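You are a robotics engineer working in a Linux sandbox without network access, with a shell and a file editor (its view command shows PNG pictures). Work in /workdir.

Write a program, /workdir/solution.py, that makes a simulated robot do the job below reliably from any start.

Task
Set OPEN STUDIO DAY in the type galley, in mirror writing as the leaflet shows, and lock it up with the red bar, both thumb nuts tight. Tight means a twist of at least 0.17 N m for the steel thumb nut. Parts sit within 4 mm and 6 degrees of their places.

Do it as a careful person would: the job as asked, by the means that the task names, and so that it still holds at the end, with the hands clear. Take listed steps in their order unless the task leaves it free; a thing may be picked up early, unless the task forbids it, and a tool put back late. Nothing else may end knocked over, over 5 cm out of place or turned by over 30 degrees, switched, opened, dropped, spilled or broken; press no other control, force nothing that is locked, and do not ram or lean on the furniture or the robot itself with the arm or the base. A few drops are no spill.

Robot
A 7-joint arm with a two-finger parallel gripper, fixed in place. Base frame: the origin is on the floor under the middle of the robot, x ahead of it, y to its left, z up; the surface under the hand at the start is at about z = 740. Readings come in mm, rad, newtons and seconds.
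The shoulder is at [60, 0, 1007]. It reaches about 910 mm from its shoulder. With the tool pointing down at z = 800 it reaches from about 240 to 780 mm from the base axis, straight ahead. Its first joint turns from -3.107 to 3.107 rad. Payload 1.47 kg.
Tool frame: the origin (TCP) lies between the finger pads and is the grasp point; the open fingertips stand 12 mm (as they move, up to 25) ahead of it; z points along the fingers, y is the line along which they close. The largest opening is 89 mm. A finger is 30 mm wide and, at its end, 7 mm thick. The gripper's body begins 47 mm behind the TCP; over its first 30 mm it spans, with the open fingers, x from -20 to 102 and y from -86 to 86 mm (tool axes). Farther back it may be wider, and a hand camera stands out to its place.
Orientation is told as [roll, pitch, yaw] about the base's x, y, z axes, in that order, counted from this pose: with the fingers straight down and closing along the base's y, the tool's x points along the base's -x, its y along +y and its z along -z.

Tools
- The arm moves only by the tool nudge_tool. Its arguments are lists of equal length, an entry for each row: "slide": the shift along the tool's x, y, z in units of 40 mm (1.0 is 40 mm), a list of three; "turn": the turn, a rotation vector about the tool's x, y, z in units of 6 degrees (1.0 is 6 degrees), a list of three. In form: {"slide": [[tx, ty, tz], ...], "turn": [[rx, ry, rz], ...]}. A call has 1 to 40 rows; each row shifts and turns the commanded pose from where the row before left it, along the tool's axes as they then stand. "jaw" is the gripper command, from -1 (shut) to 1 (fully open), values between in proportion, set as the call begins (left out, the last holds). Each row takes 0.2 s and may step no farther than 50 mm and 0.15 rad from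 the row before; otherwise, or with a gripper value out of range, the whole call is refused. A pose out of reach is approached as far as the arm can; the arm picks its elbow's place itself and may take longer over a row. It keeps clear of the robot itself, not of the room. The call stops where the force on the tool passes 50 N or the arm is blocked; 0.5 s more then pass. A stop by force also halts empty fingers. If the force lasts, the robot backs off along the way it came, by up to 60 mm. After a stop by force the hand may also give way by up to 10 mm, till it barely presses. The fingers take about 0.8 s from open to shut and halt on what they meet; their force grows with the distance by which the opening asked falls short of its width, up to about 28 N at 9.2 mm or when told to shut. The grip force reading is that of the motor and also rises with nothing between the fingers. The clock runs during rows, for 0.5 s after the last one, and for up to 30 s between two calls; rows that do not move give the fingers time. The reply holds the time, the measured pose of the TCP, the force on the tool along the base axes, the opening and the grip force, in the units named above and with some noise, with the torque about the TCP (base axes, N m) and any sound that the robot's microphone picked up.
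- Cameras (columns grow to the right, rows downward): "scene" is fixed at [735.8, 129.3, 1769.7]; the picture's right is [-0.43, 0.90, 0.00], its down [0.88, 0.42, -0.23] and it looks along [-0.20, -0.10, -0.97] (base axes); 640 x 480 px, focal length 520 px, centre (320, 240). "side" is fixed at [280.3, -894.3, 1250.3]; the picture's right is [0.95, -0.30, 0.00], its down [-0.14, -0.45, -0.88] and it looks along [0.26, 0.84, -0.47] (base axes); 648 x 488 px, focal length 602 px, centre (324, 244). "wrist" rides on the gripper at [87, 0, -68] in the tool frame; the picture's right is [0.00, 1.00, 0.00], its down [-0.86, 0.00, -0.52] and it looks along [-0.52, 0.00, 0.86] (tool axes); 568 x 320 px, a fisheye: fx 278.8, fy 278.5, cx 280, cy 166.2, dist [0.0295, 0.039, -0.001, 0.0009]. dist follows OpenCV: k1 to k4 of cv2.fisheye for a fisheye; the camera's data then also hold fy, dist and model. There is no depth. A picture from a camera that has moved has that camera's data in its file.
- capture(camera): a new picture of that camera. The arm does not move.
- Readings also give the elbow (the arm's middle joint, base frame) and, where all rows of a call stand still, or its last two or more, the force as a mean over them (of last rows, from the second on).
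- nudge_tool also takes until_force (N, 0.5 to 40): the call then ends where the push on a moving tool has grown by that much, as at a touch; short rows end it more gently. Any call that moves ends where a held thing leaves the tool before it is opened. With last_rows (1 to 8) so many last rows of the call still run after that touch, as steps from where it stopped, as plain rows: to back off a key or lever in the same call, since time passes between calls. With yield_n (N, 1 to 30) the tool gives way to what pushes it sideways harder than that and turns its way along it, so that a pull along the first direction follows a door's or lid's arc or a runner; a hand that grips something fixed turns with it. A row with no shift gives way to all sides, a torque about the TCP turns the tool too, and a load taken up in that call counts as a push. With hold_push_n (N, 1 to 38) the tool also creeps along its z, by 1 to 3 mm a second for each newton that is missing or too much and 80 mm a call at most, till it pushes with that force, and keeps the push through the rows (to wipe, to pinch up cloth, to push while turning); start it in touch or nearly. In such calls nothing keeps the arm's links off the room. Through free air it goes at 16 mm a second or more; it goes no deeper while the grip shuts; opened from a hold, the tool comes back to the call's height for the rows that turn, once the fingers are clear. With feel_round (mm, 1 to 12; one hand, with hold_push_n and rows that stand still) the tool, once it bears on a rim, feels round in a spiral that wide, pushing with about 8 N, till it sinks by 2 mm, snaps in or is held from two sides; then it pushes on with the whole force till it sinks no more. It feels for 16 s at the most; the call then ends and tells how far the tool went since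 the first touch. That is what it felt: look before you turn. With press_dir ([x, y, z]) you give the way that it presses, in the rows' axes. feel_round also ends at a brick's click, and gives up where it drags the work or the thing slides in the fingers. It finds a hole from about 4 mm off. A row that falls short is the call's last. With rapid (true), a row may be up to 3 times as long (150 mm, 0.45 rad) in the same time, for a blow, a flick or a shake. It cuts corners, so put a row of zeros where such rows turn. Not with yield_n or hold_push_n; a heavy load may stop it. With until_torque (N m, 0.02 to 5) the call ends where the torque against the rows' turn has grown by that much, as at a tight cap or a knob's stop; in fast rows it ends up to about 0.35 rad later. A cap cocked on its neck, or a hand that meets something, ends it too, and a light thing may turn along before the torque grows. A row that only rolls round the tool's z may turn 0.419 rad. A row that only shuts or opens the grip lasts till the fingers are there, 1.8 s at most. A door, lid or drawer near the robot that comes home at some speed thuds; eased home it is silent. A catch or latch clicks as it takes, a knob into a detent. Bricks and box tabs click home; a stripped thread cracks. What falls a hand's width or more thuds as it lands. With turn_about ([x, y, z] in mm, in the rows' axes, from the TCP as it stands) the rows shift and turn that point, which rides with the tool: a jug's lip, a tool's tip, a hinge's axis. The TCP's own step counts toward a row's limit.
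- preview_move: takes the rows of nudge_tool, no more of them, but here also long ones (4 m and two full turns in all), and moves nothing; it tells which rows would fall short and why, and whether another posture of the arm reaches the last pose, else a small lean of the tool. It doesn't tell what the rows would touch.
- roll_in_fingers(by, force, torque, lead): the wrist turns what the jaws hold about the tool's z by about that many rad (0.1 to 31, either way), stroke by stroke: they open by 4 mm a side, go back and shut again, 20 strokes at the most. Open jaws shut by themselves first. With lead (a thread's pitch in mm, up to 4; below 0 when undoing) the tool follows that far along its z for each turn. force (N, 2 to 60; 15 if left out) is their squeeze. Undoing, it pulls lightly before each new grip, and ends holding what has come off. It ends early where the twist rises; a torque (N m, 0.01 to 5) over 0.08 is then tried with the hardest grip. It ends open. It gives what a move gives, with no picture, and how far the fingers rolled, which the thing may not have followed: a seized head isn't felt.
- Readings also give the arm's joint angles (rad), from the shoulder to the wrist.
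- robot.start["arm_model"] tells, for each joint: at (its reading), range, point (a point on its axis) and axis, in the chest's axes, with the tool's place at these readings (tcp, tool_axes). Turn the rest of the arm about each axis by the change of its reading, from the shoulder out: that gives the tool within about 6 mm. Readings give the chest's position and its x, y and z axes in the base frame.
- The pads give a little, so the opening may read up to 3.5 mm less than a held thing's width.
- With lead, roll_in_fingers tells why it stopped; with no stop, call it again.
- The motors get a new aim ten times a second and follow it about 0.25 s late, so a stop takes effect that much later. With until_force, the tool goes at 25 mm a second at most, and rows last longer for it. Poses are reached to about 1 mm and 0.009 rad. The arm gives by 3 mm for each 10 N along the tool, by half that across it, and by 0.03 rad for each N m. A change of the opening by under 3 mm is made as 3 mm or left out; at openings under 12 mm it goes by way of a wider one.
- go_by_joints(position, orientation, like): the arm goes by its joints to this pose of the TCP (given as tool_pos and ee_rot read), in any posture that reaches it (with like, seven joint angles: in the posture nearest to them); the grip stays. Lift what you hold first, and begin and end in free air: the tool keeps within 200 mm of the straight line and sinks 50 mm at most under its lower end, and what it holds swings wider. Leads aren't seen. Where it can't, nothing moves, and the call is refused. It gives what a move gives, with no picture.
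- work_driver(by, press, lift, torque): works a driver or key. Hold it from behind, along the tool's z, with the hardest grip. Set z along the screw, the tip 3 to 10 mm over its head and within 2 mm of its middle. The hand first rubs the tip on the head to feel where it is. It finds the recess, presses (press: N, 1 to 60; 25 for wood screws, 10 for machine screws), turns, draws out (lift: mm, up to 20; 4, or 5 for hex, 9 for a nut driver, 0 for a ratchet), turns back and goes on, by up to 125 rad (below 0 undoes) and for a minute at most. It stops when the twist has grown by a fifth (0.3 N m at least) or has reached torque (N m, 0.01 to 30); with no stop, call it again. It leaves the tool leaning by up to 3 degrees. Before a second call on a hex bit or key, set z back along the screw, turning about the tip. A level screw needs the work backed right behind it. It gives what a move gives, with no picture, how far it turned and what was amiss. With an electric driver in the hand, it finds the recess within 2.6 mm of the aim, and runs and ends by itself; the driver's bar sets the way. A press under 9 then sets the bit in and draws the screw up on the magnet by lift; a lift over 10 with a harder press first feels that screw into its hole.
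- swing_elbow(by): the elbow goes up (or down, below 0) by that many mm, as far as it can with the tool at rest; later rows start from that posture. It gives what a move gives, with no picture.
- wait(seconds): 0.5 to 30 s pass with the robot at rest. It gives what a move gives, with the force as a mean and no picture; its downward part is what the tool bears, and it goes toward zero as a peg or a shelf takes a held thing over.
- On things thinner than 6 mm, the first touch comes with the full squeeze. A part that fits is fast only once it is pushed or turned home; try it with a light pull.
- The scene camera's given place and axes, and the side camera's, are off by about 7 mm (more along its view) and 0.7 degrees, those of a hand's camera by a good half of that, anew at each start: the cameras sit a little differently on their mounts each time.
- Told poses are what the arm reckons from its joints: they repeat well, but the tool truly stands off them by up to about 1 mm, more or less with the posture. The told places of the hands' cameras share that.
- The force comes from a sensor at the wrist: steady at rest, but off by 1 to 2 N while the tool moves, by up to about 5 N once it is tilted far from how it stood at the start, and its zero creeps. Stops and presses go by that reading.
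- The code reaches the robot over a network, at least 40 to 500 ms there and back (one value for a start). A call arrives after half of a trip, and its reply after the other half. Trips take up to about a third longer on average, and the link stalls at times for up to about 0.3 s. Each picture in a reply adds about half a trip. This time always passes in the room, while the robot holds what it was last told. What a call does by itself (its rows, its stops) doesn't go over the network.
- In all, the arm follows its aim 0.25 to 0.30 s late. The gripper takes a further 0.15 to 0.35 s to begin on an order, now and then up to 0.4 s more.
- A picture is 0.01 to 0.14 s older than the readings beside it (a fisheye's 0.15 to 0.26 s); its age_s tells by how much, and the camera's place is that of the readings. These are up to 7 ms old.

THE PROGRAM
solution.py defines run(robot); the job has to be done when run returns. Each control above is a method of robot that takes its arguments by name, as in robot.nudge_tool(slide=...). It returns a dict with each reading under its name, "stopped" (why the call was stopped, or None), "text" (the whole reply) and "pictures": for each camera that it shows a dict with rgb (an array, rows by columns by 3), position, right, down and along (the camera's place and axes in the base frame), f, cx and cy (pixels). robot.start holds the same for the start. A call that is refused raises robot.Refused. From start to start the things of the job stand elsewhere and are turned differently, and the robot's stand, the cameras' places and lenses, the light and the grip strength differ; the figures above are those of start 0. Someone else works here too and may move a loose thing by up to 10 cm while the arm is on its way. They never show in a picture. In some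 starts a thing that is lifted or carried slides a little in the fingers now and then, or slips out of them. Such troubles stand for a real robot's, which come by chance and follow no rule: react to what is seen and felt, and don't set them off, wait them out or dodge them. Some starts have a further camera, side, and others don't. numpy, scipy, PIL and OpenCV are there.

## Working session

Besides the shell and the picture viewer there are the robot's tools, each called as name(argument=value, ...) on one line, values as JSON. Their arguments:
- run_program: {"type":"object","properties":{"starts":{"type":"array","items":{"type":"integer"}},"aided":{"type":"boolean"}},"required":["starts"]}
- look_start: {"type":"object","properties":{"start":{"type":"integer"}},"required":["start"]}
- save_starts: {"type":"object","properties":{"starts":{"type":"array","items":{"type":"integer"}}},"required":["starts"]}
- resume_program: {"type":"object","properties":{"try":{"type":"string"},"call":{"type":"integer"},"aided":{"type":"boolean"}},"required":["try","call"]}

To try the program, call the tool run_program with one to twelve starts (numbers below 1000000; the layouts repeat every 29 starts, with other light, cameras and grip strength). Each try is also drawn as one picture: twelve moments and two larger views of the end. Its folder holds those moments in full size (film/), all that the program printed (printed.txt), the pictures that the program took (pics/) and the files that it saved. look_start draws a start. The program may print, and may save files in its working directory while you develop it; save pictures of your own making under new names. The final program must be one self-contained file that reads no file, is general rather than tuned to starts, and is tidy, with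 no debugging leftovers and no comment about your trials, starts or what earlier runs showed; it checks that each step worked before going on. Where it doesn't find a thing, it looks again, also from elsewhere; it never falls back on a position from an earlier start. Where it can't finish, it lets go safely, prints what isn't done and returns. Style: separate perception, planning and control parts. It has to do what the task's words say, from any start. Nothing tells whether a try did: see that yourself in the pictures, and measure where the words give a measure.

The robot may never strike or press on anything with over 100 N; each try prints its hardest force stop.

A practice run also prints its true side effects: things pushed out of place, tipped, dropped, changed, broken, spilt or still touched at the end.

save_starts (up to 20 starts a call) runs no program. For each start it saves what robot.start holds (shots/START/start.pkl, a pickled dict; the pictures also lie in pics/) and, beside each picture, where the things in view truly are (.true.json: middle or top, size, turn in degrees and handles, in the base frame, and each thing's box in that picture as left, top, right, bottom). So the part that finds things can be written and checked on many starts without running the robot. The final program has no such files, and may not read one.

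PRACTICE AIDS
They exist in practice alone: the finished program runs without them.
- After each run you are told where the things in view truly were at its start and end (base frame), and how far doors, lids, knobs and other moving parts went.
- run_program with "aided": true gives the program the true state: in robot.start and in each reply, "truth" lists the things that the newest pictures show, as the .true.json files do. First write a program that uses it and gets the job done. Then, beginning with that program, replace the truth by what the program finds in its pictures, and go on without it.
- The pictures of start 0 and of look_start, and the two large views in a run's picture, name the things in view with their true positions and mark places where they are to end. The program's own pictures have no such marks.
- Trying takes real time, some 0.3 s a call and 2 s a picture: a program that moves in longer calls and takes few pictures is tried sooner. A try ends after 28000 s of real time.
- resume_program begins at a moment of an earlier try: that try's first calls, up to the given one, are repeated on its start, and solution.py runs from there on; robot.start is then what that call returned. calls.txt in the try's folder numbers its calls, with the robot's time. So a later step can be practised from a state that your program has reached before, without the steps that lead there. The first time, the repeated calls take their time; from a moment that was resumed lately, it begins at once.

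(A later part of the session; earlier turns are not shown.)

```bash
cd /workdir && ls && ls src x && wc -l src/*.py && cat build.sh
```

```text
build.sh
data
mont.py
pics
runs
shots
solution.py
src
start0
v
x
src:
00_head.py
10_geometry.py
20_solids.py
25_things.py
30_views.py
32_fitting.py
34_search.py
36_bench.py
40_kinematics.py
42_clearance.py
44_grips.py
46_planner.py
50_arm.py
52_scout.py
54_hand.py
56_job.py

x:
all.sh
arm0.py
arm1.py
base.py
c0.pkl
c1.pkl
c19.pkl
c2.pkl
c20.pkl
c21.pkl
c24.pkl
c26.pkl
c28.pkl
c4.pkl
core0.py
cv.py
dbg.py
dev.py
e1.py
e2.py
e3.py
e4.py
ed.py
f1.py
f2.pkl
f2.py
f3.pkl
f3.py
f4.py
f5.py
f6.py
f7.py
f8.py
g1.pkl
g1.py
g2.py
g3.py
lay.py
m0.pkl
m1.py
m2.py
m3.pkl
m3.py
m3b.pkl
m3b.py
m4.pkl
m4.py
m5.py
mont.py
o1.txt
o2.txt
p1.py
q.py
t1.py
t2.py
t3.py
t4.py
    22 src/00_head.py
    96 src/10_geometry.py
   182 src/20_solids.py
   176 src/25_things.py
   153 src/30_views.py
   137 src/32_fitting.py
   133 src/34_search.py
   347 src/36_bench.py
    77 src/40_kinematics.py
    56 src/42_clearance.py
    65 src/44_grips.py
   292 src/46_planner.py
   117 src/50_arm.py
   127 src/52_scout.py
   252 src/54_hand.py
   107 src/56_job.py
  2339 total
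cd /workdir; cat src/*.py x/dbg.py $1 > solution.py; python -m pyflakes solution.py 2>/dev/null | head; python -c "import ast;ast.parse(open('solution.py').read())"
```

```bash
cd /workdir && cat src/00_head.py src/10_geometry.py src/20_solids.py src/25_things.py
```

```text
"""Set OPEN STUDIO DAY in the type galley and lock it up with the red bar.

Lengths are in mm, angles in rad, forces in N, all in the robot's base frame
unless a name says otherwise.
"""

import collections
import functools
import itertools
import math
from dataclasses import dataclass, field

import cv2
import numpy as np
from scipy.optimize import linear_sum_assignment
from scipy.spatial.transform import Rotation


class Setback(Exception):
    """A step did not go as meant; the caller looks again and may retry."""


# =============================================================================
# Geometry
# =============================================================================

X, Y, Z = np.eye(3)
POINTING_DOWN = np.diag([-1.0, 1.0, -1.0])
QUARTER_TURNS = np.rint(Rotation.create_group("O").as_matrix())


def unit(v):
    v = np.asarray(v, float)
    return v / np.maximum(np.linalg.norm(v, axis=-1, keepdims=True), 1e-12)


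def dot(a, b):
    return np.einsum("...i,...i->...", a, b)


def length(v):
    return float(np.linalg.norm(v))


def wrap(angle):
    return (angle + math.pi) % math.tau - math.pi


def rotation(vector):
    return cv2.Rodrigues(np.asarray(vector, float))[0]


def rotation_vector(matrix):
    return Rotation.from_matrix(matrix).as_rotvec()


def rotation_between(a, b):
    """The shortest rotation that takes direction a to direction b."""
    axis = np.cross(a, b)
    if length(axis) < 1e-9 and np.dot(a, b) < 0:
        return rotation(unit(np.cross(a, X if abs(a[0]) < 0.9 else Y)) * math.pi)
    return rotation(unit(axis) * math.atan2(length(axis), np.dot(a, b)))


def angle_between(a, b):
    return math.acos(np.clip(np.dot(unit(a), unit(b)), -1, 1))


def bearing(v):
    return math.atan2(v[1], v[0])


def heading(angle):
    return np.array([math.cos(angle), math.sin(angle), 0.0])


class Pose:
    """A rigid placement: axes R (as columns) and origin p."""

    def __init__(self, R=None, p=(0, 0, 0)):
        self.R = np.eye(3) if R is None else np.array(R, float)
        self.p = np.array(p, float)

    def __matmul__(self, other):
        return Pose(self.R @ other.R, self.R @ other.p + self.p)

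    def __call__(self, points):
        return np.asarray(points, float) @ self.R.T + self.p

    def inverse(self):
        return Pose(self.R.T, -self.R.T @ self.p)

    def local(self, points):
        return (np.asarray(points, float) - self.p) @ self.R

    def shifted(self, by):
        return Pose(self.R, self.p + by)

    def turned(self, vector, about=None):
        about = self.p if about is None else about
        turn = rotation(vector)
        return Pose(turn @ self.R, about + turn @ (self.p - about))

    def distance(self, other):
        """Separation from another pose, as (mm, rad)."""
        return length(self.p - other.p), length(rotation_vector(self.R.T @ other.R))


def tool_axes(yaw, lean=(0, 0, 0)):
    """Tool axes turned by yaw from the rest pose, then leant by a level rotation vector."""
    return rotation(lean) @ rotation(Z * yaw) @ POINTING_DOWN


def yaw_and_lean(axes):
    lean = rotation_between(-Z, axes[:, 2])
    return bearing((lean.T @ axes @ POINTING_DOWN)[:, 0]), rotation_vector(lean)


# =============================================================================
# Solid models: what a thing looks like from any side
# =============================================================================

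PLAIN, WOOD, INK, BROWN, RED, BRASS, MAT, STEEL, DARK, PAPER, PRINT = MATERIALS = range(11)

EDGE = np.dtype([("point", float, 3), ("along", float, 3), ("face", float, 3), ("other", float, 3),
                 ("margin", float), ("material", int), ("weight", float)])


def edge_samples(points, face, inward, other, material, margin=0.0, weight=1.0):
    """Points on a border of a face. They show where both `face` and `other` face the eye."""
    samples = np.zeros(len(points), EDGE)
    samples["point"], samples["face"], samples["other"] = points, face, other
    samples["along"] = np.cross(face, inward)
    samples["margin"], samples["material"], samples["weight"] = margin, material, weight
    return samples


def corner_samples(points, a, b, material, crease=0.5):
    """A right-angled edge between faces a and b: as the outline of either, or as a crease."""
    return [edge_samples(points, a, -b, -b, material), edge_samples(points, b, -a, -a, material),
            edge_samples(points, a, -b, b, PLAIN, 0.15, crease)]


def spaced(low, high, spacing):
    count = max(2, round((high - low) / spacing))
    return low + (high - low) * (np.arange(count) + 0.5) / count


def ring(count):
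    angles = np.arange(count) * math.tau / count
    return np.stack([np.cos(angles), np.sin(angles), np.zeros(count)], 1)


class Block:
    def __init__(self, low, high, material=PLAIN):
        self.low, self.high = np.minimum(low, high) * 1.0, np.maximum(low, high) * 1.0
        self.material = material

    def edges(self, spacing):
        found, axes = [], np.eye(3)
        for i, j, k in ((0, 1, 2), (1, 2, 0), (2, 0, 1)):
            line = np.outer(spaced(self.low[i], self.high[i], spacing), axes[i])
            for a, b in itertools.product((axes[j], -axes[j]), (axes[k], -axes[k])):
                corner = np.where(a + b > 0, self.high, self.low) * np.abs(a + b)
                found += corner_samples(corner + line, a, b, self.material)
        return found

    def span(self, origin, ray):
        """Where rays enter and leave the bounding box."""
        a, b = (self.low - origin) / ray, (self.high - origin) / ray
        near, far = np.minimum(a, b), np.maximum(a, b)
        return (np.maximum(np.maximum(near[:, 0], near[:, 1]), np.maximum(near[:, 2], 0)),
                np.minimum(np.minimum(far[:, 0], far[:, 1]), far[:, 2]))

    def trace(self, origin, ray):
        enter, leave = self.span(origin, ray)
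        return np.where(enter < leave, enter, np.inf)


class Drum(Block):
    """An upright cylinder."""

    def __init__(self, x, y, radius, bottom, top, material=PLAIN):
        super().__init__([x - radius, y - radius, bottom], [x + radius, y + radius, top], material)
        self.centre, self.radius = np.array([x, y, 0.0]), radius

    def edges(self, spacing):
        found, out = [], ring(max(8, round(math.tau * self.radius / spacing)))
        for z, cap in ((self.low[2], -Z), (self.high[2], Z)):
            rim = self.centre + out * self.radius + z * Z
            found += corner_samples(rim, cap, out, self.material, crease=1.0)
        out = ring(32)
        before, after = (out @ rotation(Z * side * math.pi / 32) for side in (1, -1))
        for z in spaced(self.low[2], self.high[2], spacing):
            side, onward = self.centre + out * self.radius + z * Z, np.cross(Z, out)
            found += [edge_samples(side, after, onward, -before, self.material),
                      edge_samples(side, before, -onward, -after, self.material)]
        return found

    def trace(self, origin, ray):
        enter, leave = self.span(origin, ray)
        flat, offset = ray[:, :2], (origin - self.centre)[..., :2]
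        a, b = dot(flat, flat), dot(flat, offset)
        root = np.sqrt(np.maximum(b * b - a * (dot(offset, offset) - self.radius ** 2), 0))
        enter, leave = np.maximum(enter, (-b - root) / a), np.minimum(leave, (-b + root) / a)
        return np.where(enter < leave, enter, np.inf)


class Bore(Drum):
    """A hole right through a part, which shows as a dark disc at either end."""

    def __init__(self, x, radius, depth):
        super().__init__(x, 0, radius, -depth / 2 - 0.05, depth / 2 + 0.05, DARK)

    def edges(self, spacing):
        out = ring(14)
        return [edge_samples(self.centre + out * self.radius + z * Z, cap, -out, cap, DARK, 0.25, 1.5)
                for z, cap in ((self.low[2], -Z), (self.high[2], Z))]


class Relief(Block):
    """A raised letter face. Its outlines run with the ink on their left."""

    CELL, CELLS = 0.25, 200

    def __init__(self, outlines, bottom, top):
        corners = np.vstack(outlines)
        super().__init__(np.r_[corners.min(0), bottom], np.r_[corners.max(0), top], INK)
        self.outlines = outlines
        self.mask = np.zeros((self.CELLS, self.CELLS), np.uint8)
        cells = [np.int32((line / self.CELL + self.CELLS / 2 - 0.5) * 16) for line in outlines]
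        cv2.fillPoly(self.mask, cells, 1, shift=4)

    def edges(self, spacing):
        found = []
        for line in self.outlines:
            line = np.c_[line, np.zeros(len(line))]
            sides = np.roll(line, -1, 0) - line
            ends = np.cumsum(np.linalg.norm(sides, axis=1))
            at = spaced(0, ends[-1], spacing)
            side = np.searchsorted(ends, at)
            way = unit(sides[side])
            points, out = (line + sides)[side] - way * (ends[side] - at)[:, None], np.cross(way, Z)
            found += [edge_samples(points + self.high[2] * Z, Z, -out, -out, INK),
                      edge_samples(points + self.low[2] * Z, out, Z, Z, INK)]
        return found

    def trace(self, origin, ray):
        enter, leave = self.span(origin, ray)
        hit, inside = np.full(len(enter), np.inf), np.nonzero(enter < leave)[0]
        origin = np.broadcast_to(origin, ray.shape)[inside, :2]
        for share in (0.98, 0.66, 0.33, 0.02):
            depth = enter[inside] + (leave - enter)[inside] * share
            cell = np.int32((origin + ray[inside, :2] * depth[:, None]) / self.CELL + self.CELLS / 2)
            hit[inside] = np.where(self.mask[cell[:, 1], cell[:, 0]], depth, hit[inside])
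        return hit


class Shape:
    """A rigid thing made of solids; `spacing` is that of the marks by which it is recognised."""

    def __init__(self, name, solids, spacing=3.5):
        self.name, self.solids, self.spacing = name, solids, spacing
        self.material = solids[0].material
        self.low = np.min([solid.low for solid in solids], 0)
        self.high = np.max([solid.high for solid in solids], 0)
        self.size = self.high - self.low
        self.corners = np.array(list(itertools.product(*zip(self.low, self.high))))
        self.radius = float(np.linalg.norm(self.corners, axis=1).max())

    def edges(self):
        return np.concatenate([edge for solid in self.solids for edge in solid.edges(self.spacing)])

    def probes(self):
        """Points spread over the telling parts of the surface: places, normals and materials."""
        origins, rays = [], []
        for i, j, k in ((0, 1, 2), (1, 2, 0), (2, 0, 1)):
            grid = np.meshgrid(*(spaced(self.low[n], self.high[n], 1.2 * self.spacing) for n in (j, k)))
            for start, way in ((self.low[i] - 1, 1), (self.high[i] + 1, -1)):
                origin = np.zeros((grid[0].size, 3))
                origin[:, i], origin[:, j], origin[:, k] = start, grid[0].ravel(), grid[1].ravel()
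                origins.append(origin)
                rays.append(np.tile(np.eye(3)[i] * way, (len(origin), 1)))
        origins, rays = np.vstack(origins), np.vstack(rays)
        depth, material = self.trace(origins, rays)
        hit = material != PLAIN
        return origins[hit] + rays[hit] * depth[hit, None], -rays[hit], material[hit]

    def trace(self, origin, ray):
        """Distance to the first hit and its material, for rays in the thing's own axes."""
        depth, material, ray = np.inf, PLAIN, ray + 1e-9
        for solid in self.solids:
            hit = solid.trace(origin, ray)
            material = np.where(hit < depth, solid.material, material)
            depth = np.minimum(depth, hit)
        return depth, material


# =============================================================================
# The things of the job
# =============================================================================

LETTER_LENGTH, LETTER_HEIGHT, RELIEF_DEPTH = 40.0, 23.0, 3.0
LETTER_WIDTHS = {"O": 31.9, "P": 26.6, "E": 24.1, "N": 33.0, "S": 28.0, "T": 25.7, "U": 29.0,
                 "D": 30.0, "I": 14.0, "A": 33.9, "Y": 30.7}

# The mirrored faces as outlines of corners (x, y), or (x, y, radius) where they are rounded.
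GLYPHS = {
    "O": [[(13.8, -17.8, 10.4), (13.8, 17.8, 10.4), (-13.8, 17.8, 10.4), (-13.8, -17.8, 10.4)],
          [(7.5, 11.4, 4), (7.5, -11.4, 4), (-7.5, -11.4, 4), (-7.5, 11.4, 4)]],
    "P": [[(11.3, -17.8), (11.3, 17.8), (-11.3, 17.8, 10.4), (-11.3, -5, 10.4), (5, -5), (5, -17.8)],
          [(5, 11.4), (5, 1.3), (-5, 1.3, 4), (-5, 11.4, 4)]],
    "E": [[(10, -17.8), (10, 17.8), (-10, 17.8), (-10, 11.4), (3.7, 11.4), (3.7, 3.2), (-6.3, 3.2),
           (-6.3, -3.2), (3.7, -3.2), (3.7, -11.4), (-10, -11.4), (-10, -17.8)]],
    "N": [[(14.3, -17.8), (14.3, 17.8), (7, 17.8), (-7.8, -6.2), (-7.8, 17.8), (-14.3, 17.8),
           (-14.3, -17.8), (-7, -17.8), (7.8, 6.2), (7.8, -17.8)]],
    "S": [[(11.9, -7.6), (5.6, -7.6), (5.6, -11.4, 3.7), (-5.6, -11.4, 4), (-5.6, -3.2, 4),
           (11.9, -3.2, 10.4), (11.9, 17.8, 10.4), (-11.9, 17.8, 10.1), (-11.9, 7.6), (-5.6, 7.6),
           (-5.6, 11.4, 3.7), (5.6, 11.4, 4), (5.6, 3.2, 4), (-11.9, 3.2, 10.4),
           (-11.9, -17.8, 10.4), (11.9, -17.8, 10.1)]],
    "T": [[(3.2, -17.8), (3.2, 11.4), (10.7, 11.4), (10.7, 17.8), (-10.7, 17.8), (-10.7, 11.4),
           (-3.2, 11.4), (-3.2, -17.8)]],
    "U": [[(12.5, -17.8, 10.4), (12.5, 17.8), (6.2, 17.8), (6.2, -11.4, 4), (-6.2, -11.4, 4),
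           (-6.2, 17.8), (-12.5, 17.8), (-12.5, -17.8, 10.4)]],
    "D": [[(12.9, -17.8), (12.9, 17.8), (-12.9, 17.8, 10.4), (-12.9, -17.8, 10.4)],
          [(6.6, 11.4), (6.6, -11.4), (-6.6, -11.4, 4), (-6.6, 11.4, 4)]],
    "I": [[(3.7, -17.8), (3.7, 17.8), (-3.7, 17.8), (-3.7, -17.8)]],
    "A": [[(14.8, -17.8), (4.3, 17.8), (-4.3, 17.8), (-14.8, -17.8), (-8.5, -17.8), (-6.4, -10.7),
           (6.4, -10.7), (8.5, -17.8)], [(0, 10), (4.7, -5.2), (-4.7, -5.2)]],
    "Y": [[(3.2, -17.8), (3.2, -2.9), (13.2, 17.8), (6.2, 17.8), (0, 4.2), (-6.2, 17.8),
           (-13.2, 17.8), (-3.2, -2.9), (-3.2, -17.8)]],
}

# The galley's frame lies on its bed: x to the right wall, y to the head wall.
BED_THICKNESS, WALL_HEIGHT, INNER_HALF_WIDTH, HEAD_WALL = 5.0, 12.8, 80.5, 83.0
STUD_X, STUD_Y, STUD_HEIGHT = 95.0, -74.0, 21.0
NUT_RADIUS, NUT_HEIGHT, NUT_HEAD = 12.4, 19.6, 10.8
NOMINAL_TABLE, MAT_THICKNESS = 740.0, 9.0
LEAFLET_LEAN = math.radians(60)


def outline(corners):
    points = []
    for i, (x, y, *radius) in enumerate(corners):
        if not radius:
            points.append((x, y))
            continue
        back, on = (unit(np.subtract(corners[j % len(corners)][:2], (x, y))) for j in (i - 1, i + 1))
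        points += [(x, y) + radius[0] * (back * (1 - math.sin(turn)) + on * (1 - math.cos(turn)))
                   for turn in np.linspace(0, math.pi / 2, 7)]
    return np.array(points, float)


def letter(name):
    half = np.array([LETTER_WIDTHS[name], LETTER_LENGTH, LETTER_HEIGHT]) / 2
    face = Relief([outline(line) for line in GLYPHS[name]], half[2] - RELIEF_DEPTH, half[2])
    return Shape(name, [Block(-half, half - RELIEF_DEPTH * Z, WOOD), face])


def block(name, size, material, spacing=4.0, bores=()):
    return Shape(name, [Block(np.divide(size, -2), np.divide(size, 2), material), *bores], spacing)


def thumb_nut():
    top = NUT_HEIGHT / 2
    solids = [Drum(0, 0, NUT_RADIUS, top - NUT_HEAD, top, STEEL), Drum(0, 0, 7.4, -top, top - NUT_HEAD, STEEL)]
    return Shape("nut", [*solids, Bore(0, 3.0, NUT_HEIGHT)], 2.5)


def type_galley():
    solids = [Block([-92.2, HEAD_WALL, 0], [92.2, 94.4, WALL_HEIGHT], BRASS),
              Block([-110, -94.1, -BED_THICKNESS], [110, 94.1, 0])]
    for side in (1, -1):
        solids += [Block([side * INNER_HALF_WIDTH, -62, 0], [side * 92.2, HEAD_WALL, WALL_HEIGHT], BRASS),
                   Drum(side * STUD_X, STUD_Y, 2.3, 0, STUD_HEIGHT)]
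    return Shape("galley", solids, spacing=6.0)


def leaflet():
    """The card with its two rows of five pictures; its frame lies on the middle of its foot."""
    solids = [Block([-210, 0, -1], [210, 297, 0], PAPER)]
    solids += [Block([x - 30, y - 25, 0], [x + 30, y + 25, 0.1], PRINT)
               for x in np.linspace(-161, 161, 5) for y in (65, 195)]
    return Shape("leaflet", solids, spacing=10.0)


LETTERS = [letter(name) for name in GLYPHS]
NARROW_QUAD = block("narrow quad", (42.0, LETTER_LENGTH, 15.5), BROWN)
WIDE_QUAD = block("wide quad", (63.1, LETTER_LENGTH, 15.5), BROWN)
REGLET = block("reglet", (157.9, 12.5, 15.5), BROWN)
BAR = block("red bar", (213.8, 20.0, 13.6), RED, 5.0, [Bore(x, 3.45, 13.6) for x in (STUD_X, -STUD_X)])
NUT, GALLEY, LEAFLET = thumb_nut(), type_galley(), leaflet()
BOARD = block("mat", (280.0, 304.0, MAT_THICKNESS), MAT, spacing=14.0)
SHAPES = {shape.name: shape for shape in (*LETTERS, NARROW_QUAD, WIDE_QUAD, REGLET, BAR, NUT)}

# The forme from the head down; each line runs from the right wall to the left one.
FORME = [[*"OPEN", "narrow quad"], ["reglet"], [*"STUDIO"], ["reglet"], [*"DAY", "wide quad"]]


@dataclass(eq=False)
class Slot:
    """Where a part is to end: its middle in the galley's frame, and the line that it belongs to."""
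    shape: Shape
    place: np.ndarray
    line: int
    ends_line: bool = True


def slots():
    """All places, in the order of the leaflet."""
    back = HEAD_WALL
    for line, names in enumerate(FORME):
        shapes = [SHAPES[name] for name in names]
        right = sum(shape.size[0] for shape in shapes) / 2
        for shape in shapes:
            yield Slot(shape, [right, back, 0] + shape.size * [-0.5, -0.5, 0.5], line, shape is shapes[-1])
            right -= shape.size[0]
        back -= shapes[0].size[1]
    yield Slot(BAR, np.array([0, STUD_Y, BAR.high[2]]), len(FORME))
    for x in (STUD_X, -STUD_X):
        yield Slot(NUT, np.array([x, STUD_Y, BAR.size[2] + NUT.high[2]]), len(FORME) + 1)


SLOTS = list(slots())
STOCK = [slot.shape.name for slot in SLOTS]


def symmetries(shape):
    """The half turns that leave a part looking the same, the null turn first."""
    turns = [np.eye(3), np.diag([-1.0, -1, 1]), np.diag([1.0, -1, -1]), np.diag([-1.0, 1, -1])]
    if shape in LETTERS:
        return turns[:2] if shape.name in "OSNI" else turns[:1]
    return turns[:2] if shape is NUT else turns



FULL_OPENING = 89.0


def fingertip(opening):
    """How far the fingertips stand ahead of the TCP; the fingers swing on 55 mm links."""
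    return math.sqrt(55 ** 2 - (opening / 2 - 8.5) ** 2) - 29.7


def finger_blocks(opening, profile, spread=0.0):
    """Mirrored blocks from rows of half width, reach outward, and front and back behind the tip."""
    tip, inner = fingertip(opening), opening / 2
    return [Block([-across, side * inner, tip - back], [across, side * (inner + spread + out), tip - front], DARK)
            for across, out, front, back in profile for side in (1, -1)]


def fingers(opening):
    """The fingers as the hand's camera sees them."""
    profile = [(16.3, 6.8, 3.5, 38), (14, 4, 1, 38), (8.1, 13.8, 12.3, 50), (19, 16, 42, 100), (19, 32, 54, 100)]
    return Shape("fingers", finger_blocks(opening, profile))


def finger_marks(opening):
    """The fingertips' outer edges, by which the camera is tied to the tool."""
    marks = Shape("finger marks", finger_blocks(opening, [(16.3, 6.8, 3.5, 38)]), spacing=1.2)
    x, y, z = marks.edges["point"].T
    outer = (x > 16) & (np.abs(y) > opening / 2 + 2.5) & (z > fingertip(opening) - 22)
    marks.edges = marks.edges[outer & (marks.edges["margin"] == 0)]
    return marks


def hand(opening=0.0, spread=0.0):
    """The room that the hand takes while each finger moves between an opening and `spread` farther out."""
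    profile = [(15, 7.2, 0, 20), (15, 14, 12.5, 46), (22, 28, 42, 80), (22, 46, 52, 80)]
    housing = [Block([-23, -48, -80], [43, 48, -44]), Block([-45, -58, -230], [45, 58, -74]),
               Block([-68, -28, -138], [-35, 28, -77]), Block([40, -25, -98], [107, 25, -44])]
    return Shape("hand", finger_blocks(opening, profile, spread) + housing)
```

```bash
cd /workdir && cat src/30_views.py src/32_fitting.py src/34_search.py
```

```text
# =============================================================================
# Perception: pictures
# =============================================================================

LUMA = np.float32([0.3, 0.55, 0.15])
HUES = {WOOD: (24, 15, 0.3), BROWN: (60, 15, 0.24), RED: (88, 14, 0.6), BRASS: (8, 9, 0.5), MAT: (-80, 30, 0.12)}
STANDS_OUT = np.zeros((len(MATERIALS), 3), np.float32)
STANDS_OUT[[WOOD, INK, BROWN, RED, BRASS, MAT, DARK]] = [
    [1, 0, -1], [-1, 0, 1], [0.72, -1, 0], [0.8, -1, 0], [0.5, 0.5, -1], [-1, 0.5, -0.5], -LUMA]
EDGE_BINS = 8


def ramp(value, low, high):
    return np.clip((value - low) / (high - low), 0, 1)


def blur(image, sigma):
    return cv2.GaussianBlur(image, (0, 0), sigma)


def sample(image, uv):
    uv = uv.astype(np.float32)
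    return cv2.remap(image, uv[..., 0], uv[..., 1], cv2.INTER_LINEAR, borderMode=cv2.BORDER_REPLICATE)


def likeness(colour, material):
    """From 0 to 1: how well each pixel's hue and saturation suit a coloured material."""
    logs = np.log(colour + 6)
    red, yellow = logs[..., 0] - logs[..., 1], logs[..., 1] - logs[..., 2]
    hue, spread, saturation = HUES[material]
    miss = (np.degrees(np.arctan2(red, yellow)) - hue) / spread
    return np.exp(-0.25 * miss ** 4) * ramp(np.hypot(red, yellow), saturation / 2, saturation)


class Camera:
    """A lens, its white balance, and its place on whatever carries it."""

    def __init__(self, picture, carrier):
        self.focal = np.array([picture["f"], picture.get("fy", picture["f"])])
        self.centre = np.array([picture["cx"], picture["cy"]])
        self.distortion = picture.get("dist")
        self.size = np.array(picture["rgb"].shape[1::-1])
        axes = Rotation.from_matrix(np.array([picture[key] for key in ("right", "down", "along")]).T)
        self.mount = carrier.inverse() @ Pose(axes.as_matrix(), picture["position"])
        pixels = picture["rgb"].reshape(-1, 3).astype(np.float32) + 1
        pixels = pixels[pixels.max(1) < 250]
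        pale = pixels[pixels.min(1) >= np.percentile(pixels.min(1), 75)]
        self.balance = np.median(pale[:, 1:2] / pale, 0)

    def _spread(self, angle):
        """Distance from the picture's centre, in focal lengths, of a ray at this angle."""
        if self.distortion is None:
            return np.tan(np.minimum(angle, 1.5))
        return angle * np.polyval([*self.distortion[::-1], 1], angle * angle)

    def project(self, points):
        off_axis = np.hypot(points[..., 0], points[..., 1]) + 1e-9
        spread = self._spread(np.arctan2(off_axis, points[..., 2]))
        return points[..., :2] * (spread / off_axis)[..., None] * self.focal + self.centre

    def rays(self):
        plane = (np.stack(np.meshgrid(*map(np.arange, self.size)), -1) - self.centre) / self.focal
        angles = np.linspace(0, 1.4, 500)
        angle = np.interp(np.linalg.norm(plane, axis=-1), self._spread(angles), angles)
        return np.dstack([unit(plane) * np.sin(angle)[..., None], np.cos(angle)])


@dataclass(eq=False)
class Body:
    shape: Shape
    pose: Pose

    @property
    def name(self):
        return self.shape.name

    @property
    def corners(self):
        return self.pose(self.shape.corners)


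class View:
    """One picture, with the pose of the tool and the opening of the hand when it was taken."""

    def __init__(self, camera, picture, tool=None, opening=None):
        self.camera, self.tool, self.opening = camera, tool or Pose(), opening
        self.colour = picture["rgb"].astype(np.float32) * camera.balance
        self._evidence = {}

    @property
    def pose(self):
        return self.tool @ self.camera.mount

    def project(self, points):
        return self.camera.project(self.pose.local(points))

    def render(self, body, margin=0):
        """The window of the picture round a body, with the body's depth and material there."""
        shares = np.array(list(itertools.product(np.linspace(0, 1, 5), repeat=3)))
        uv = self.project(body.pose(body.shape.low + body.shape.size * shares))
        low = np.clip(uv.min(0) - 2 - margin, 0, self.camera.size).astype(int)
        high = np.clip(uv.max(0) + 3 + margin, 0, self.camera.size).astype(int)
        window = np.s_[low[1]:high[1], low[0]:high[0]]
        eye, rays = body.pose.inverse() @ self.pose, self.camera.rays[window]
        depth, material = body.shape.trace(eye.p, rays.reshape(-1, 3) @ eye.R.T)
        return window, depth.reshape(rays.shape[:2]), material.reshape(rays.shape[:2])

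    def depths(self, bodies, margin):
        """Distance to the nearest of the bodies at each pixel, their outlines grown by a margin."""
        nearest = np.full(self.colour.shape[:2], 1e6, np.float32)
        for body in bodies:
            window, depth, _ = self.render(body)
            nearest[window] = np.minimum(nearest[window], depth)
        return cv2.erode(nearest, np.ones((2 * margin + 1,) * 2, np.uint8))

    def hand_depth(self):
        return self.depths([] if self.opening is None else [Body(fingers(self.opening), self.tool)], 2)

    def shows(self, points):
        """Which points lie within the picture and are not behind the hand."""
        uv, depth = self.project(points), self.hand_depth
        pixel = np.clip(np.rint(uv), 0, self.camera.size - 1).astype(int)
        inside = np.all((uv > 2) & (uv < self.camera.size - 3), -1)
        return inside & (depth[pixel[..., 1], pixel[..., 0]] > np.linalg.norm(points - self.pose.p, axis=-1))

    def evidence(self, material):
        """From -1 to 1: how much each pixel speaks for a material."""
        if material not in self._evidence:
            self._evidence[material] = self._weigh(material).astype(np.float32)
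        return self._evidence[material]

    def _weigh(self, material):
        colour = blur(self.colour, 0.6)
        if material in (WOOD, INK):
            wooden = likeness(colour, WOOD)
            yellow = np.maximum(colour[..., 0] - colour[..., 2], 0)
            nearby = cv2.dilate(yellow * (wooden > 0.5), np.ones((17, 17), np.uint8))
            share = yellow / (nearby + 3)
            if material == WOOD:
                return 2 * wooden * ramp(share, 0.2, 0.5) - 1
            return 1.6 * (1 - ramp(share, 0.3, 0.7)) * (1 - likeness(colour, MAT)) * (nearby > 8) - 1
        if material in HUES:
            return 2 * likeness(colour, material) - 1
        if material == STEEL:
            return 0.3 - 0.65 * (np.max([self.evidence(coloured) for coloured in HUES], 0) + 1)
        luma, size = colour @ LUMA, 19 if material == DARK else 61
        surroundings = cv2.morphologyEx(luma, cv2.MORPH_CLOSE, np.ones((size, size), np.uint8))
        dark = 1 - ramp(luma / (surroundings + 1), 0.6, 0.9)
        return {DARK: 2 * dark - 1, PRINT: dark, PAPER: -0.5 * dark}[material]


# =============================================================================
# Perception: fitting a model's edges to pictures
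# =============================================================================

FREE = np.eye(6)
SLIDING = FREE[:, [0, 1, 5]]


def visible_edges(view, body, others=()):
    """The body's edge samples that the view should show."""
    edges, eye = body.shape.edges, body.pose.local(view.pose.p)
    back = unit(eye - edges["point"])
    edges = edges[np.minimum(dot(back, edges["face"]), dot(back, edges["other"])) > edges["margin"]]
    if body.name != "finger marks":
        edges = edges[view.shows(body.pose(edges["point"]))]
    ray = body.pose(edges["point"]) - view.pose.p
    distance, ray = np.linalg.norm(ray, axis=1), unit(ray)
    clear = body.shape.trace(eye, ray @ body.pose.R)[0] > distance - 2.0
    towards = unit(body.pose.p - view.pose.p)
    for other in others:
        aside = length(np.cross(other.pose.p - view.pose.p, towards))
        if other is not body and aside < other.shape.radius + body.shape.radius:
            clear &= other.shape.trace(other.pose.local(view.pose.p), ray @ other.pose.R)[0] > distance - 1.0
    return edges[clear]


class EdgeMatch:
    """Where a view shows a body's edges, looking `reach` pixels to either side of each."""

    def __init__(self, view, body, reach, others=()):
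        self.view, self.body, self.reach = view, body, reach
        self.edges = edges = visible_edges(view, body, others)
        if len(edges) == 0:
            return
        uv = view.project(body.pose(edges["point"]))
        along = unit(view.project(body.pose(edges["point"] + 0.1 * edges["along"])) - uv)
        self.outward = along[:, ::-1] * [1, -1]
        offsets = np.arange(-reach - 1.5, reach + 1.6, 0.5)
        line = uv[:, None] + offsets[:, None] * self.outward[:, None]
        profile = (sample(view.colour, line + 0.7 * along[:, None])
                   + sample(view.colour, line - 0.7 * along[:, None])) / 2
        step, offsets = profile[:, :-4] - profile[:, 4:], offsets[2:-2]
        size = np.linalg.norm(step, axis=2)
        expected = ramp(dot(step, STANDS_OUT[edges["material"]][:, None]) / (size + 1), 0.0, 0.15)
        size *= np.where(STANDS_OUT[edges["material"]].any(1)[:, None], expected, 1)
        contrast = size / (30 + profile.mean((1, 2)))[:, None]
        before, here, after = contrast[:, :-2], contrast[:, 1:-1], contrast[:, 2:]
        merit = np.sqrt(here) * ((here >= before) & (here > after)) / (1 + (offsets[1:-1] / reach) ** 2)
        best = np.arange(len(edges)), merit.argmax(1)
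        vertex = (before - after)[best] / np.minimum((before - 2 * here + after)[best], -1e-6)
        self.found = uv + self.outward * (offsets[1:-1][best[1]] + 0.25 * np.clip(vertex, -1, 1))[:, None]
        self.strength = ramp(here[best], 0.04, 0.2) * (merit[best] > 0)

    def misses(self):
        return dot(self.view.project(self.body.pose(self.edges["point"])) - self.found, self.outward)

    def equations(self):
        """Weighted misses, and their slopes for a twist of the body and for one of the camera."""
        camera, points = self.view.pose, self.body.pose(self.edges["point"])
        local = camera.local(points)
        uv = self.view.camera.project(local + 0.01 * np.eye(4)[:, None, 1:])
        miss = dot(uv[0] - self.found, self.outward)
        slope = dot(uv[1:] - uv[0], self.outward).T / 0.01
        weight = np.sqrt(self.strength * self.edges["weight"] / (1 + (miss / (0.3 * self.reach)) ** 2))
        slope *= weight[:, None]
        in_base = slope @ camera.R.T
        return (miss * weight, np.c_[in_base, np.cross(points - self.body.pose.p, in_base)],
                -np.c_[slope, np.cross(local, slope)])


def match_edges(views, body, reach, others=()):
    matches = [EdgeMatch(view, body, reach, others) for view in views]
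    return [match for match in matches if len(match.edges)]


def twisted(pose, twist):
    return pose.turned(twist[3:]).shifted(twist[:3])


def stiffness(radius):
    """A weak pull toward the present pose, so that what the pictures leave open stays put."""
    return np.diag([0.3] * 3 + [0.1 * radius ** 2] * 3)


def fit(body, views, freedom=FREE, reaches=(6, 4, 2.5, 2), others=()):
    """Moves the body, within its freedom, until its edges lie on those in the pictures."""
    for reach in reaches:
        matches = match_edges(views, body, reach, others)
        for _ in range(2 if matches else 0):
            miss, slope, _ = map(np.concatenate, zip(*(match.equations() for match in matches)))
            normal = freedom.T @ (slope.T @ slope + stiffness(body.shape.radius)) @ freedom
            body.pose = twisted(body.pose, -freedom @ np.linalg.solve(normal, freedom.T @ slope.T @ miss))
    return body


def edge_support(body, views, others=()):
    """The share of the body's edges that the pictures bear out, and how many were in sight."""
    matches = match_edges(views, body, 2, others)
    count = sum(match.edges["weight"].sum() for match in matches)
    support = sum(np.sum(match.edges["weight"] * match.strength * np.exp(-(match.misses() / 0.9) ** 2))
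                  for match in matches)
    return support / max(count, 1), count


def refit(body, views, freedom, others, starts=((0,) * 6,)):
    """The best of the fits from some twists of a body, with the share and number of its edges borne out."""
    fits = []
    for twist in np.array(starts, float):
        trial = fit(Body(body.shape, twisted(body.pose, twist)), views, freedom, (8, 5, 3, 2), others)
        support, count = edge_support(trial, views, others)
        fits.append(((support - 0.3) * count - 0.04 * length(trial.pose.p - body.pose.p), trial.pose, support, count))
    return max(fits, key=lambda found: found[0])[1:]


def calibrate(camera, bodies, views, reaches):
    """Adjusts the camera's mount together with the bodies; the fingertips tie it to the tool."""
    for reach in reaches:
        groups = [match_edges(views, body, reach, bodies) for body in bodies]
        tips = [match for view in views
                for match in match_edges([view], Body(finger_marks(view.opening), view.tool), 2 * reach)]
        for _ in range(2):
            normal, pull, steps = stiffness(150), np.zeros(6), []
            for match in tips:
                miss, _, slope = match.equations()
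                normal, pull = normal + slope.T @ slope, pull + slope.T @ miss
            for body, matches in zip(bodies, groups):
                if matches:
                    miss, own, slope = map(np.concatenate, zip(*(match.equations() for match in matches)))
                    step = np.linalg.solve(own.T @ own + stiffness(body.shape.radius), own.T @ np.c_[miss, slope])
                    normal, pull = normal + slope.T @ (slope - own @ step[:, 1:]), pull + slope.T @ (miss - own @ step[:, 0])
                    steps.append((body, step))
            twist = -np.linalg.solve(normal, pull)
            camera.mount = camera.mount @ twisted(Pose(), twist)
            for body, step in steps:
                body.pose = twisted(body.pose, -step @ np.r_[1, twist])


# =============================================================================
# Perception: searching pictures for a shape
# =============================================================================


def unexplained_pixels(views, bodies):
    """For each view, 1 where it shows neither the hand nor one of the bodies."""
    return {view: np.float32(np.minimum(view.depths(bodies, 1), view.hand_depth) > 1e5) for view in views}


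def colour_support(body, views, unexplained):
    """The area over which the pictures bear out the body's colours, and its whole area in them."""
    support = total = 0.0
    for view in views:
        window, _, materials = view.render(body)
        area = unexplained[view][window] * (length(body.pose.p - view.pose.p) / view.camera.focal[0]) ** 2
        for material in set(np.unique(materials)) - {PLAIN}:
            support += np.sum((area * view.evidence(material)[window])[materials == material])
            total += np.sum(area[materials == material])
    return support, max(total, 1.0)


def best_views(views, place, count, radius):
    """The views that show a place well: near, steep, whole, and from different sides."""
    rim, chosen = np.vstack([place + ring(8) * radius, place]), []
    shown = {view: view.shows(rim).mean() for view in views}
    views = [view for view in views if shown[view] > 0.3]

    def worth(view):
        back = view.pose.p - place
        apart = min([angle_between(back, other.pose.p - place) for other in chosen], default=1)
        return shown[view] ** 2 * unit(back)[2] / length(back) * (0.5 + min(apart, 0.5))

    while views and len(chosen) < count:
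        chosen.append(max(views, key=worth))
        views.remove(chosen[-1])
    return chosen


def log_gradient(colour, sigma):
    logs = blur(np.log(colour + 25), sigma)
    dx, dy = cv2.Sobel(logs, -1, 1, 0) / 8, cv2.Sobel(logs, -1, 0, 1) / 8
    return dx, dy, np.sqrt(dot(dx, dx) + dot(dy, dy)) + 1e-6


class Patch:
    """Views laid onto a level square round a place, so that many poses can be tried at once."""

    def __init__(self, views, unexplained, centre, half, cell):
        self.views, self.unexplained, self.centre, self.cell = views, unexplained, np.array(centre), cell
        self.middle = math.ceil(half / cell)
        steps = np.arange(-self.middle, self.middle + 1) * cell
        self.points = self.centre + np.dstack([*np.meshgrid(steps, steps), np.zeros((len(steps),) * 2)])
        self.pixels = {view: view.project(self.points).astype(np.float32) for view in views}
        self.open = {view: np.all((uv > 2) & (uv < view.camera.size - 3), -1) * sample(unexplained[view], uv)
                     for view, uv in self.pixels.items()}
        self._layers = {}

    def layer(self, view, channel):
        """A view's evidence for a material or, in the channels after those, for edges of one direction."""
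        if (view, channel) not in self._layers:
            if channel in MATERIALS:
                layer = blur(sample(view.evidence(channel), self.pixels[view]), 0.6)
            else:
                way = (channel - len(MATERIALS)) * math.pi / EDGE_BINS
                dx, dy, size = log_gradient(sample(view.colour, self.pixels[view]), 0.7)
                across = np.linalg.norm(dy * math.cos(way) - dx * math.sin(way), axis=2)
                edge = blur(ramp(size, 0.015, 0.08) * (across / size) ** 8, 0.7)
                layer = edge - blur(edge, 5)
            self._layers[view, channel] = layer * self.open[view]
        return self._layers[view, channel]

    def _roundness(self, view):
        """High where colourless edges run all ways within a nut's breadth."""
        dx, dy, size = log_gradient(view.colour, 0.9)
        usable = cv2.erode(self.unexplained[view], np.ones((5, 5))) * (blur(view.evidence(STEEL), 1.5) > -0.6)
        weight = usable * ramp(size, 0.012, 0.09) / size ** 2
        xx, xy, yy = (blur(sample(weight * dot(a, b), self.pixels[view]), 7 / self.cell)
                      for a, b in ((dx, dx), (dx, dy), (dy, dy)))
        return np.sqrt(np.maximum((xx + yy) / 2 - np.hypot((xx - yy) / 2, xy), 0))

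    def spots(self, material, size, least):
        """Places where the views agree on something of a material and size, the clearest first."""
        total, count = 0, 0.3
        for view in self.views:
            weight = self.open[view] * ramp(unit(view.pose.p - self.points)[..., 2], 0.45, 0.7)
            total += weight * (self._roundness(view) if material == STEEL else (self.layer(view, material) + 1) / 2)
            count += weight
        height = blur(total / count, size / self.cell)
        peaks = (height >= cv2.dilate(height, np.ones((9, 9)))) & (height > least)
        return self.points[peaks][np.argsort(-height[peaks])]

    def _cells(self, points, R, p, eye):
        """Where the eye sees a shape's points on the square for each pose, in cells from its middle."""
        rays = points @ R.transpose(0, 2, 1) + (p - eye)[:, None]
        return (rays * ((self.centre[2] - eye[2]) / rays[..., 2:]) + eye - self.centre)[..., :2] / self.cell

    def _marks(self, shape, R, p, eye):
        """For each pose, the cells, channels and weights of the marks that the eye should see."""
        back = unit(np.einsum("oji,oj->oi", R, eye - p))
        points, normals, materials = shape.probes
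        weights = np.maximum(back @ normals.T, 0) * shape.spacing ** 2
        channels = np.tile(materials, (len(R), 1))
        if shape.material == STEEL:
            edges = shape.edges
            seen = np.minimum(back @ edges["face"].T, back @ edges["other"].T) > edges["margin"]
            seen &= [shape.trace(edges["point"] + 60 * way, np.tile(-way, (len(edges), 1)))[0] > 58 for way in back]
            run = self._cells(edges["point"] + edges["along"], R, p, eye) - self._cells(edges["point"], R, p, eye)
            bins = np.rint(np.arctan2(run[..., 1], run[..., 0]) / math.pi * EDGE_BINS).astype(int) % EDGE_BINS
            points, channels = np.vstack([points, edges["point"]]), np.hstack([channels, len(MATERIALS) + bins])
            weights = np.hstack([weights, 28.0 * seen * edges["weight"]])
        chosen = np.argsort(-weights, 1)[:, :(weights > 0).sum(1).max()]
        return (self._cells(points[chosen], R, p, eye), np.take_along_axis(channels, chosen, 1),
                np.take_along_axis(weights, chosen, 1).astype(np.float32))

    def search(self, shape, R, p, reach, stride, count):
        """Shifts the poses (R, p) over a level grid, and gives the best few as bodies with scores."""
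        side, steps = 2 * self.middle + 1, int(reach / (stride * self.cell))
        shifts = stride * np.array(list(itertools.product(range(-steps, steps + 1), repeat=2)))
        limit, jumps = self.middle - steps * stride, np.int32(shifts @ [1, side])[:, None]
        scores = np.zeros((len(R), len(shifts)), np.float32)
        for view in self.views:
            cells, channels, weights = self._marks(shape, R, p, view.pose.p)
            used = np.unique(channels)
            layers = np.stack([self.layer(view, channel) for channel in used]).ravel()
            cells = np.clip(np.rint(cells), -limit, limit) + self.middle
            first = np.int32((np.searchsorted(used, channels) * side + cells[..., 1]) * side + cells[..., 0])
            for rows in np.array_split(np.arange(len(R)), 1 + first.size * len(shifts) // 500000):
                scores[rows] += (layers.take(first[rows, None] + jumps) @ weights[rows, :, None])[..., 0]
        return [(scores[i].max(), Body(shape, Pose(R[i], p[i] + np.r_[shifts[scores[i].argmax()] * self.cell, 0])))
                for i in np.argsort(-scores.max(1))[:count]]
```

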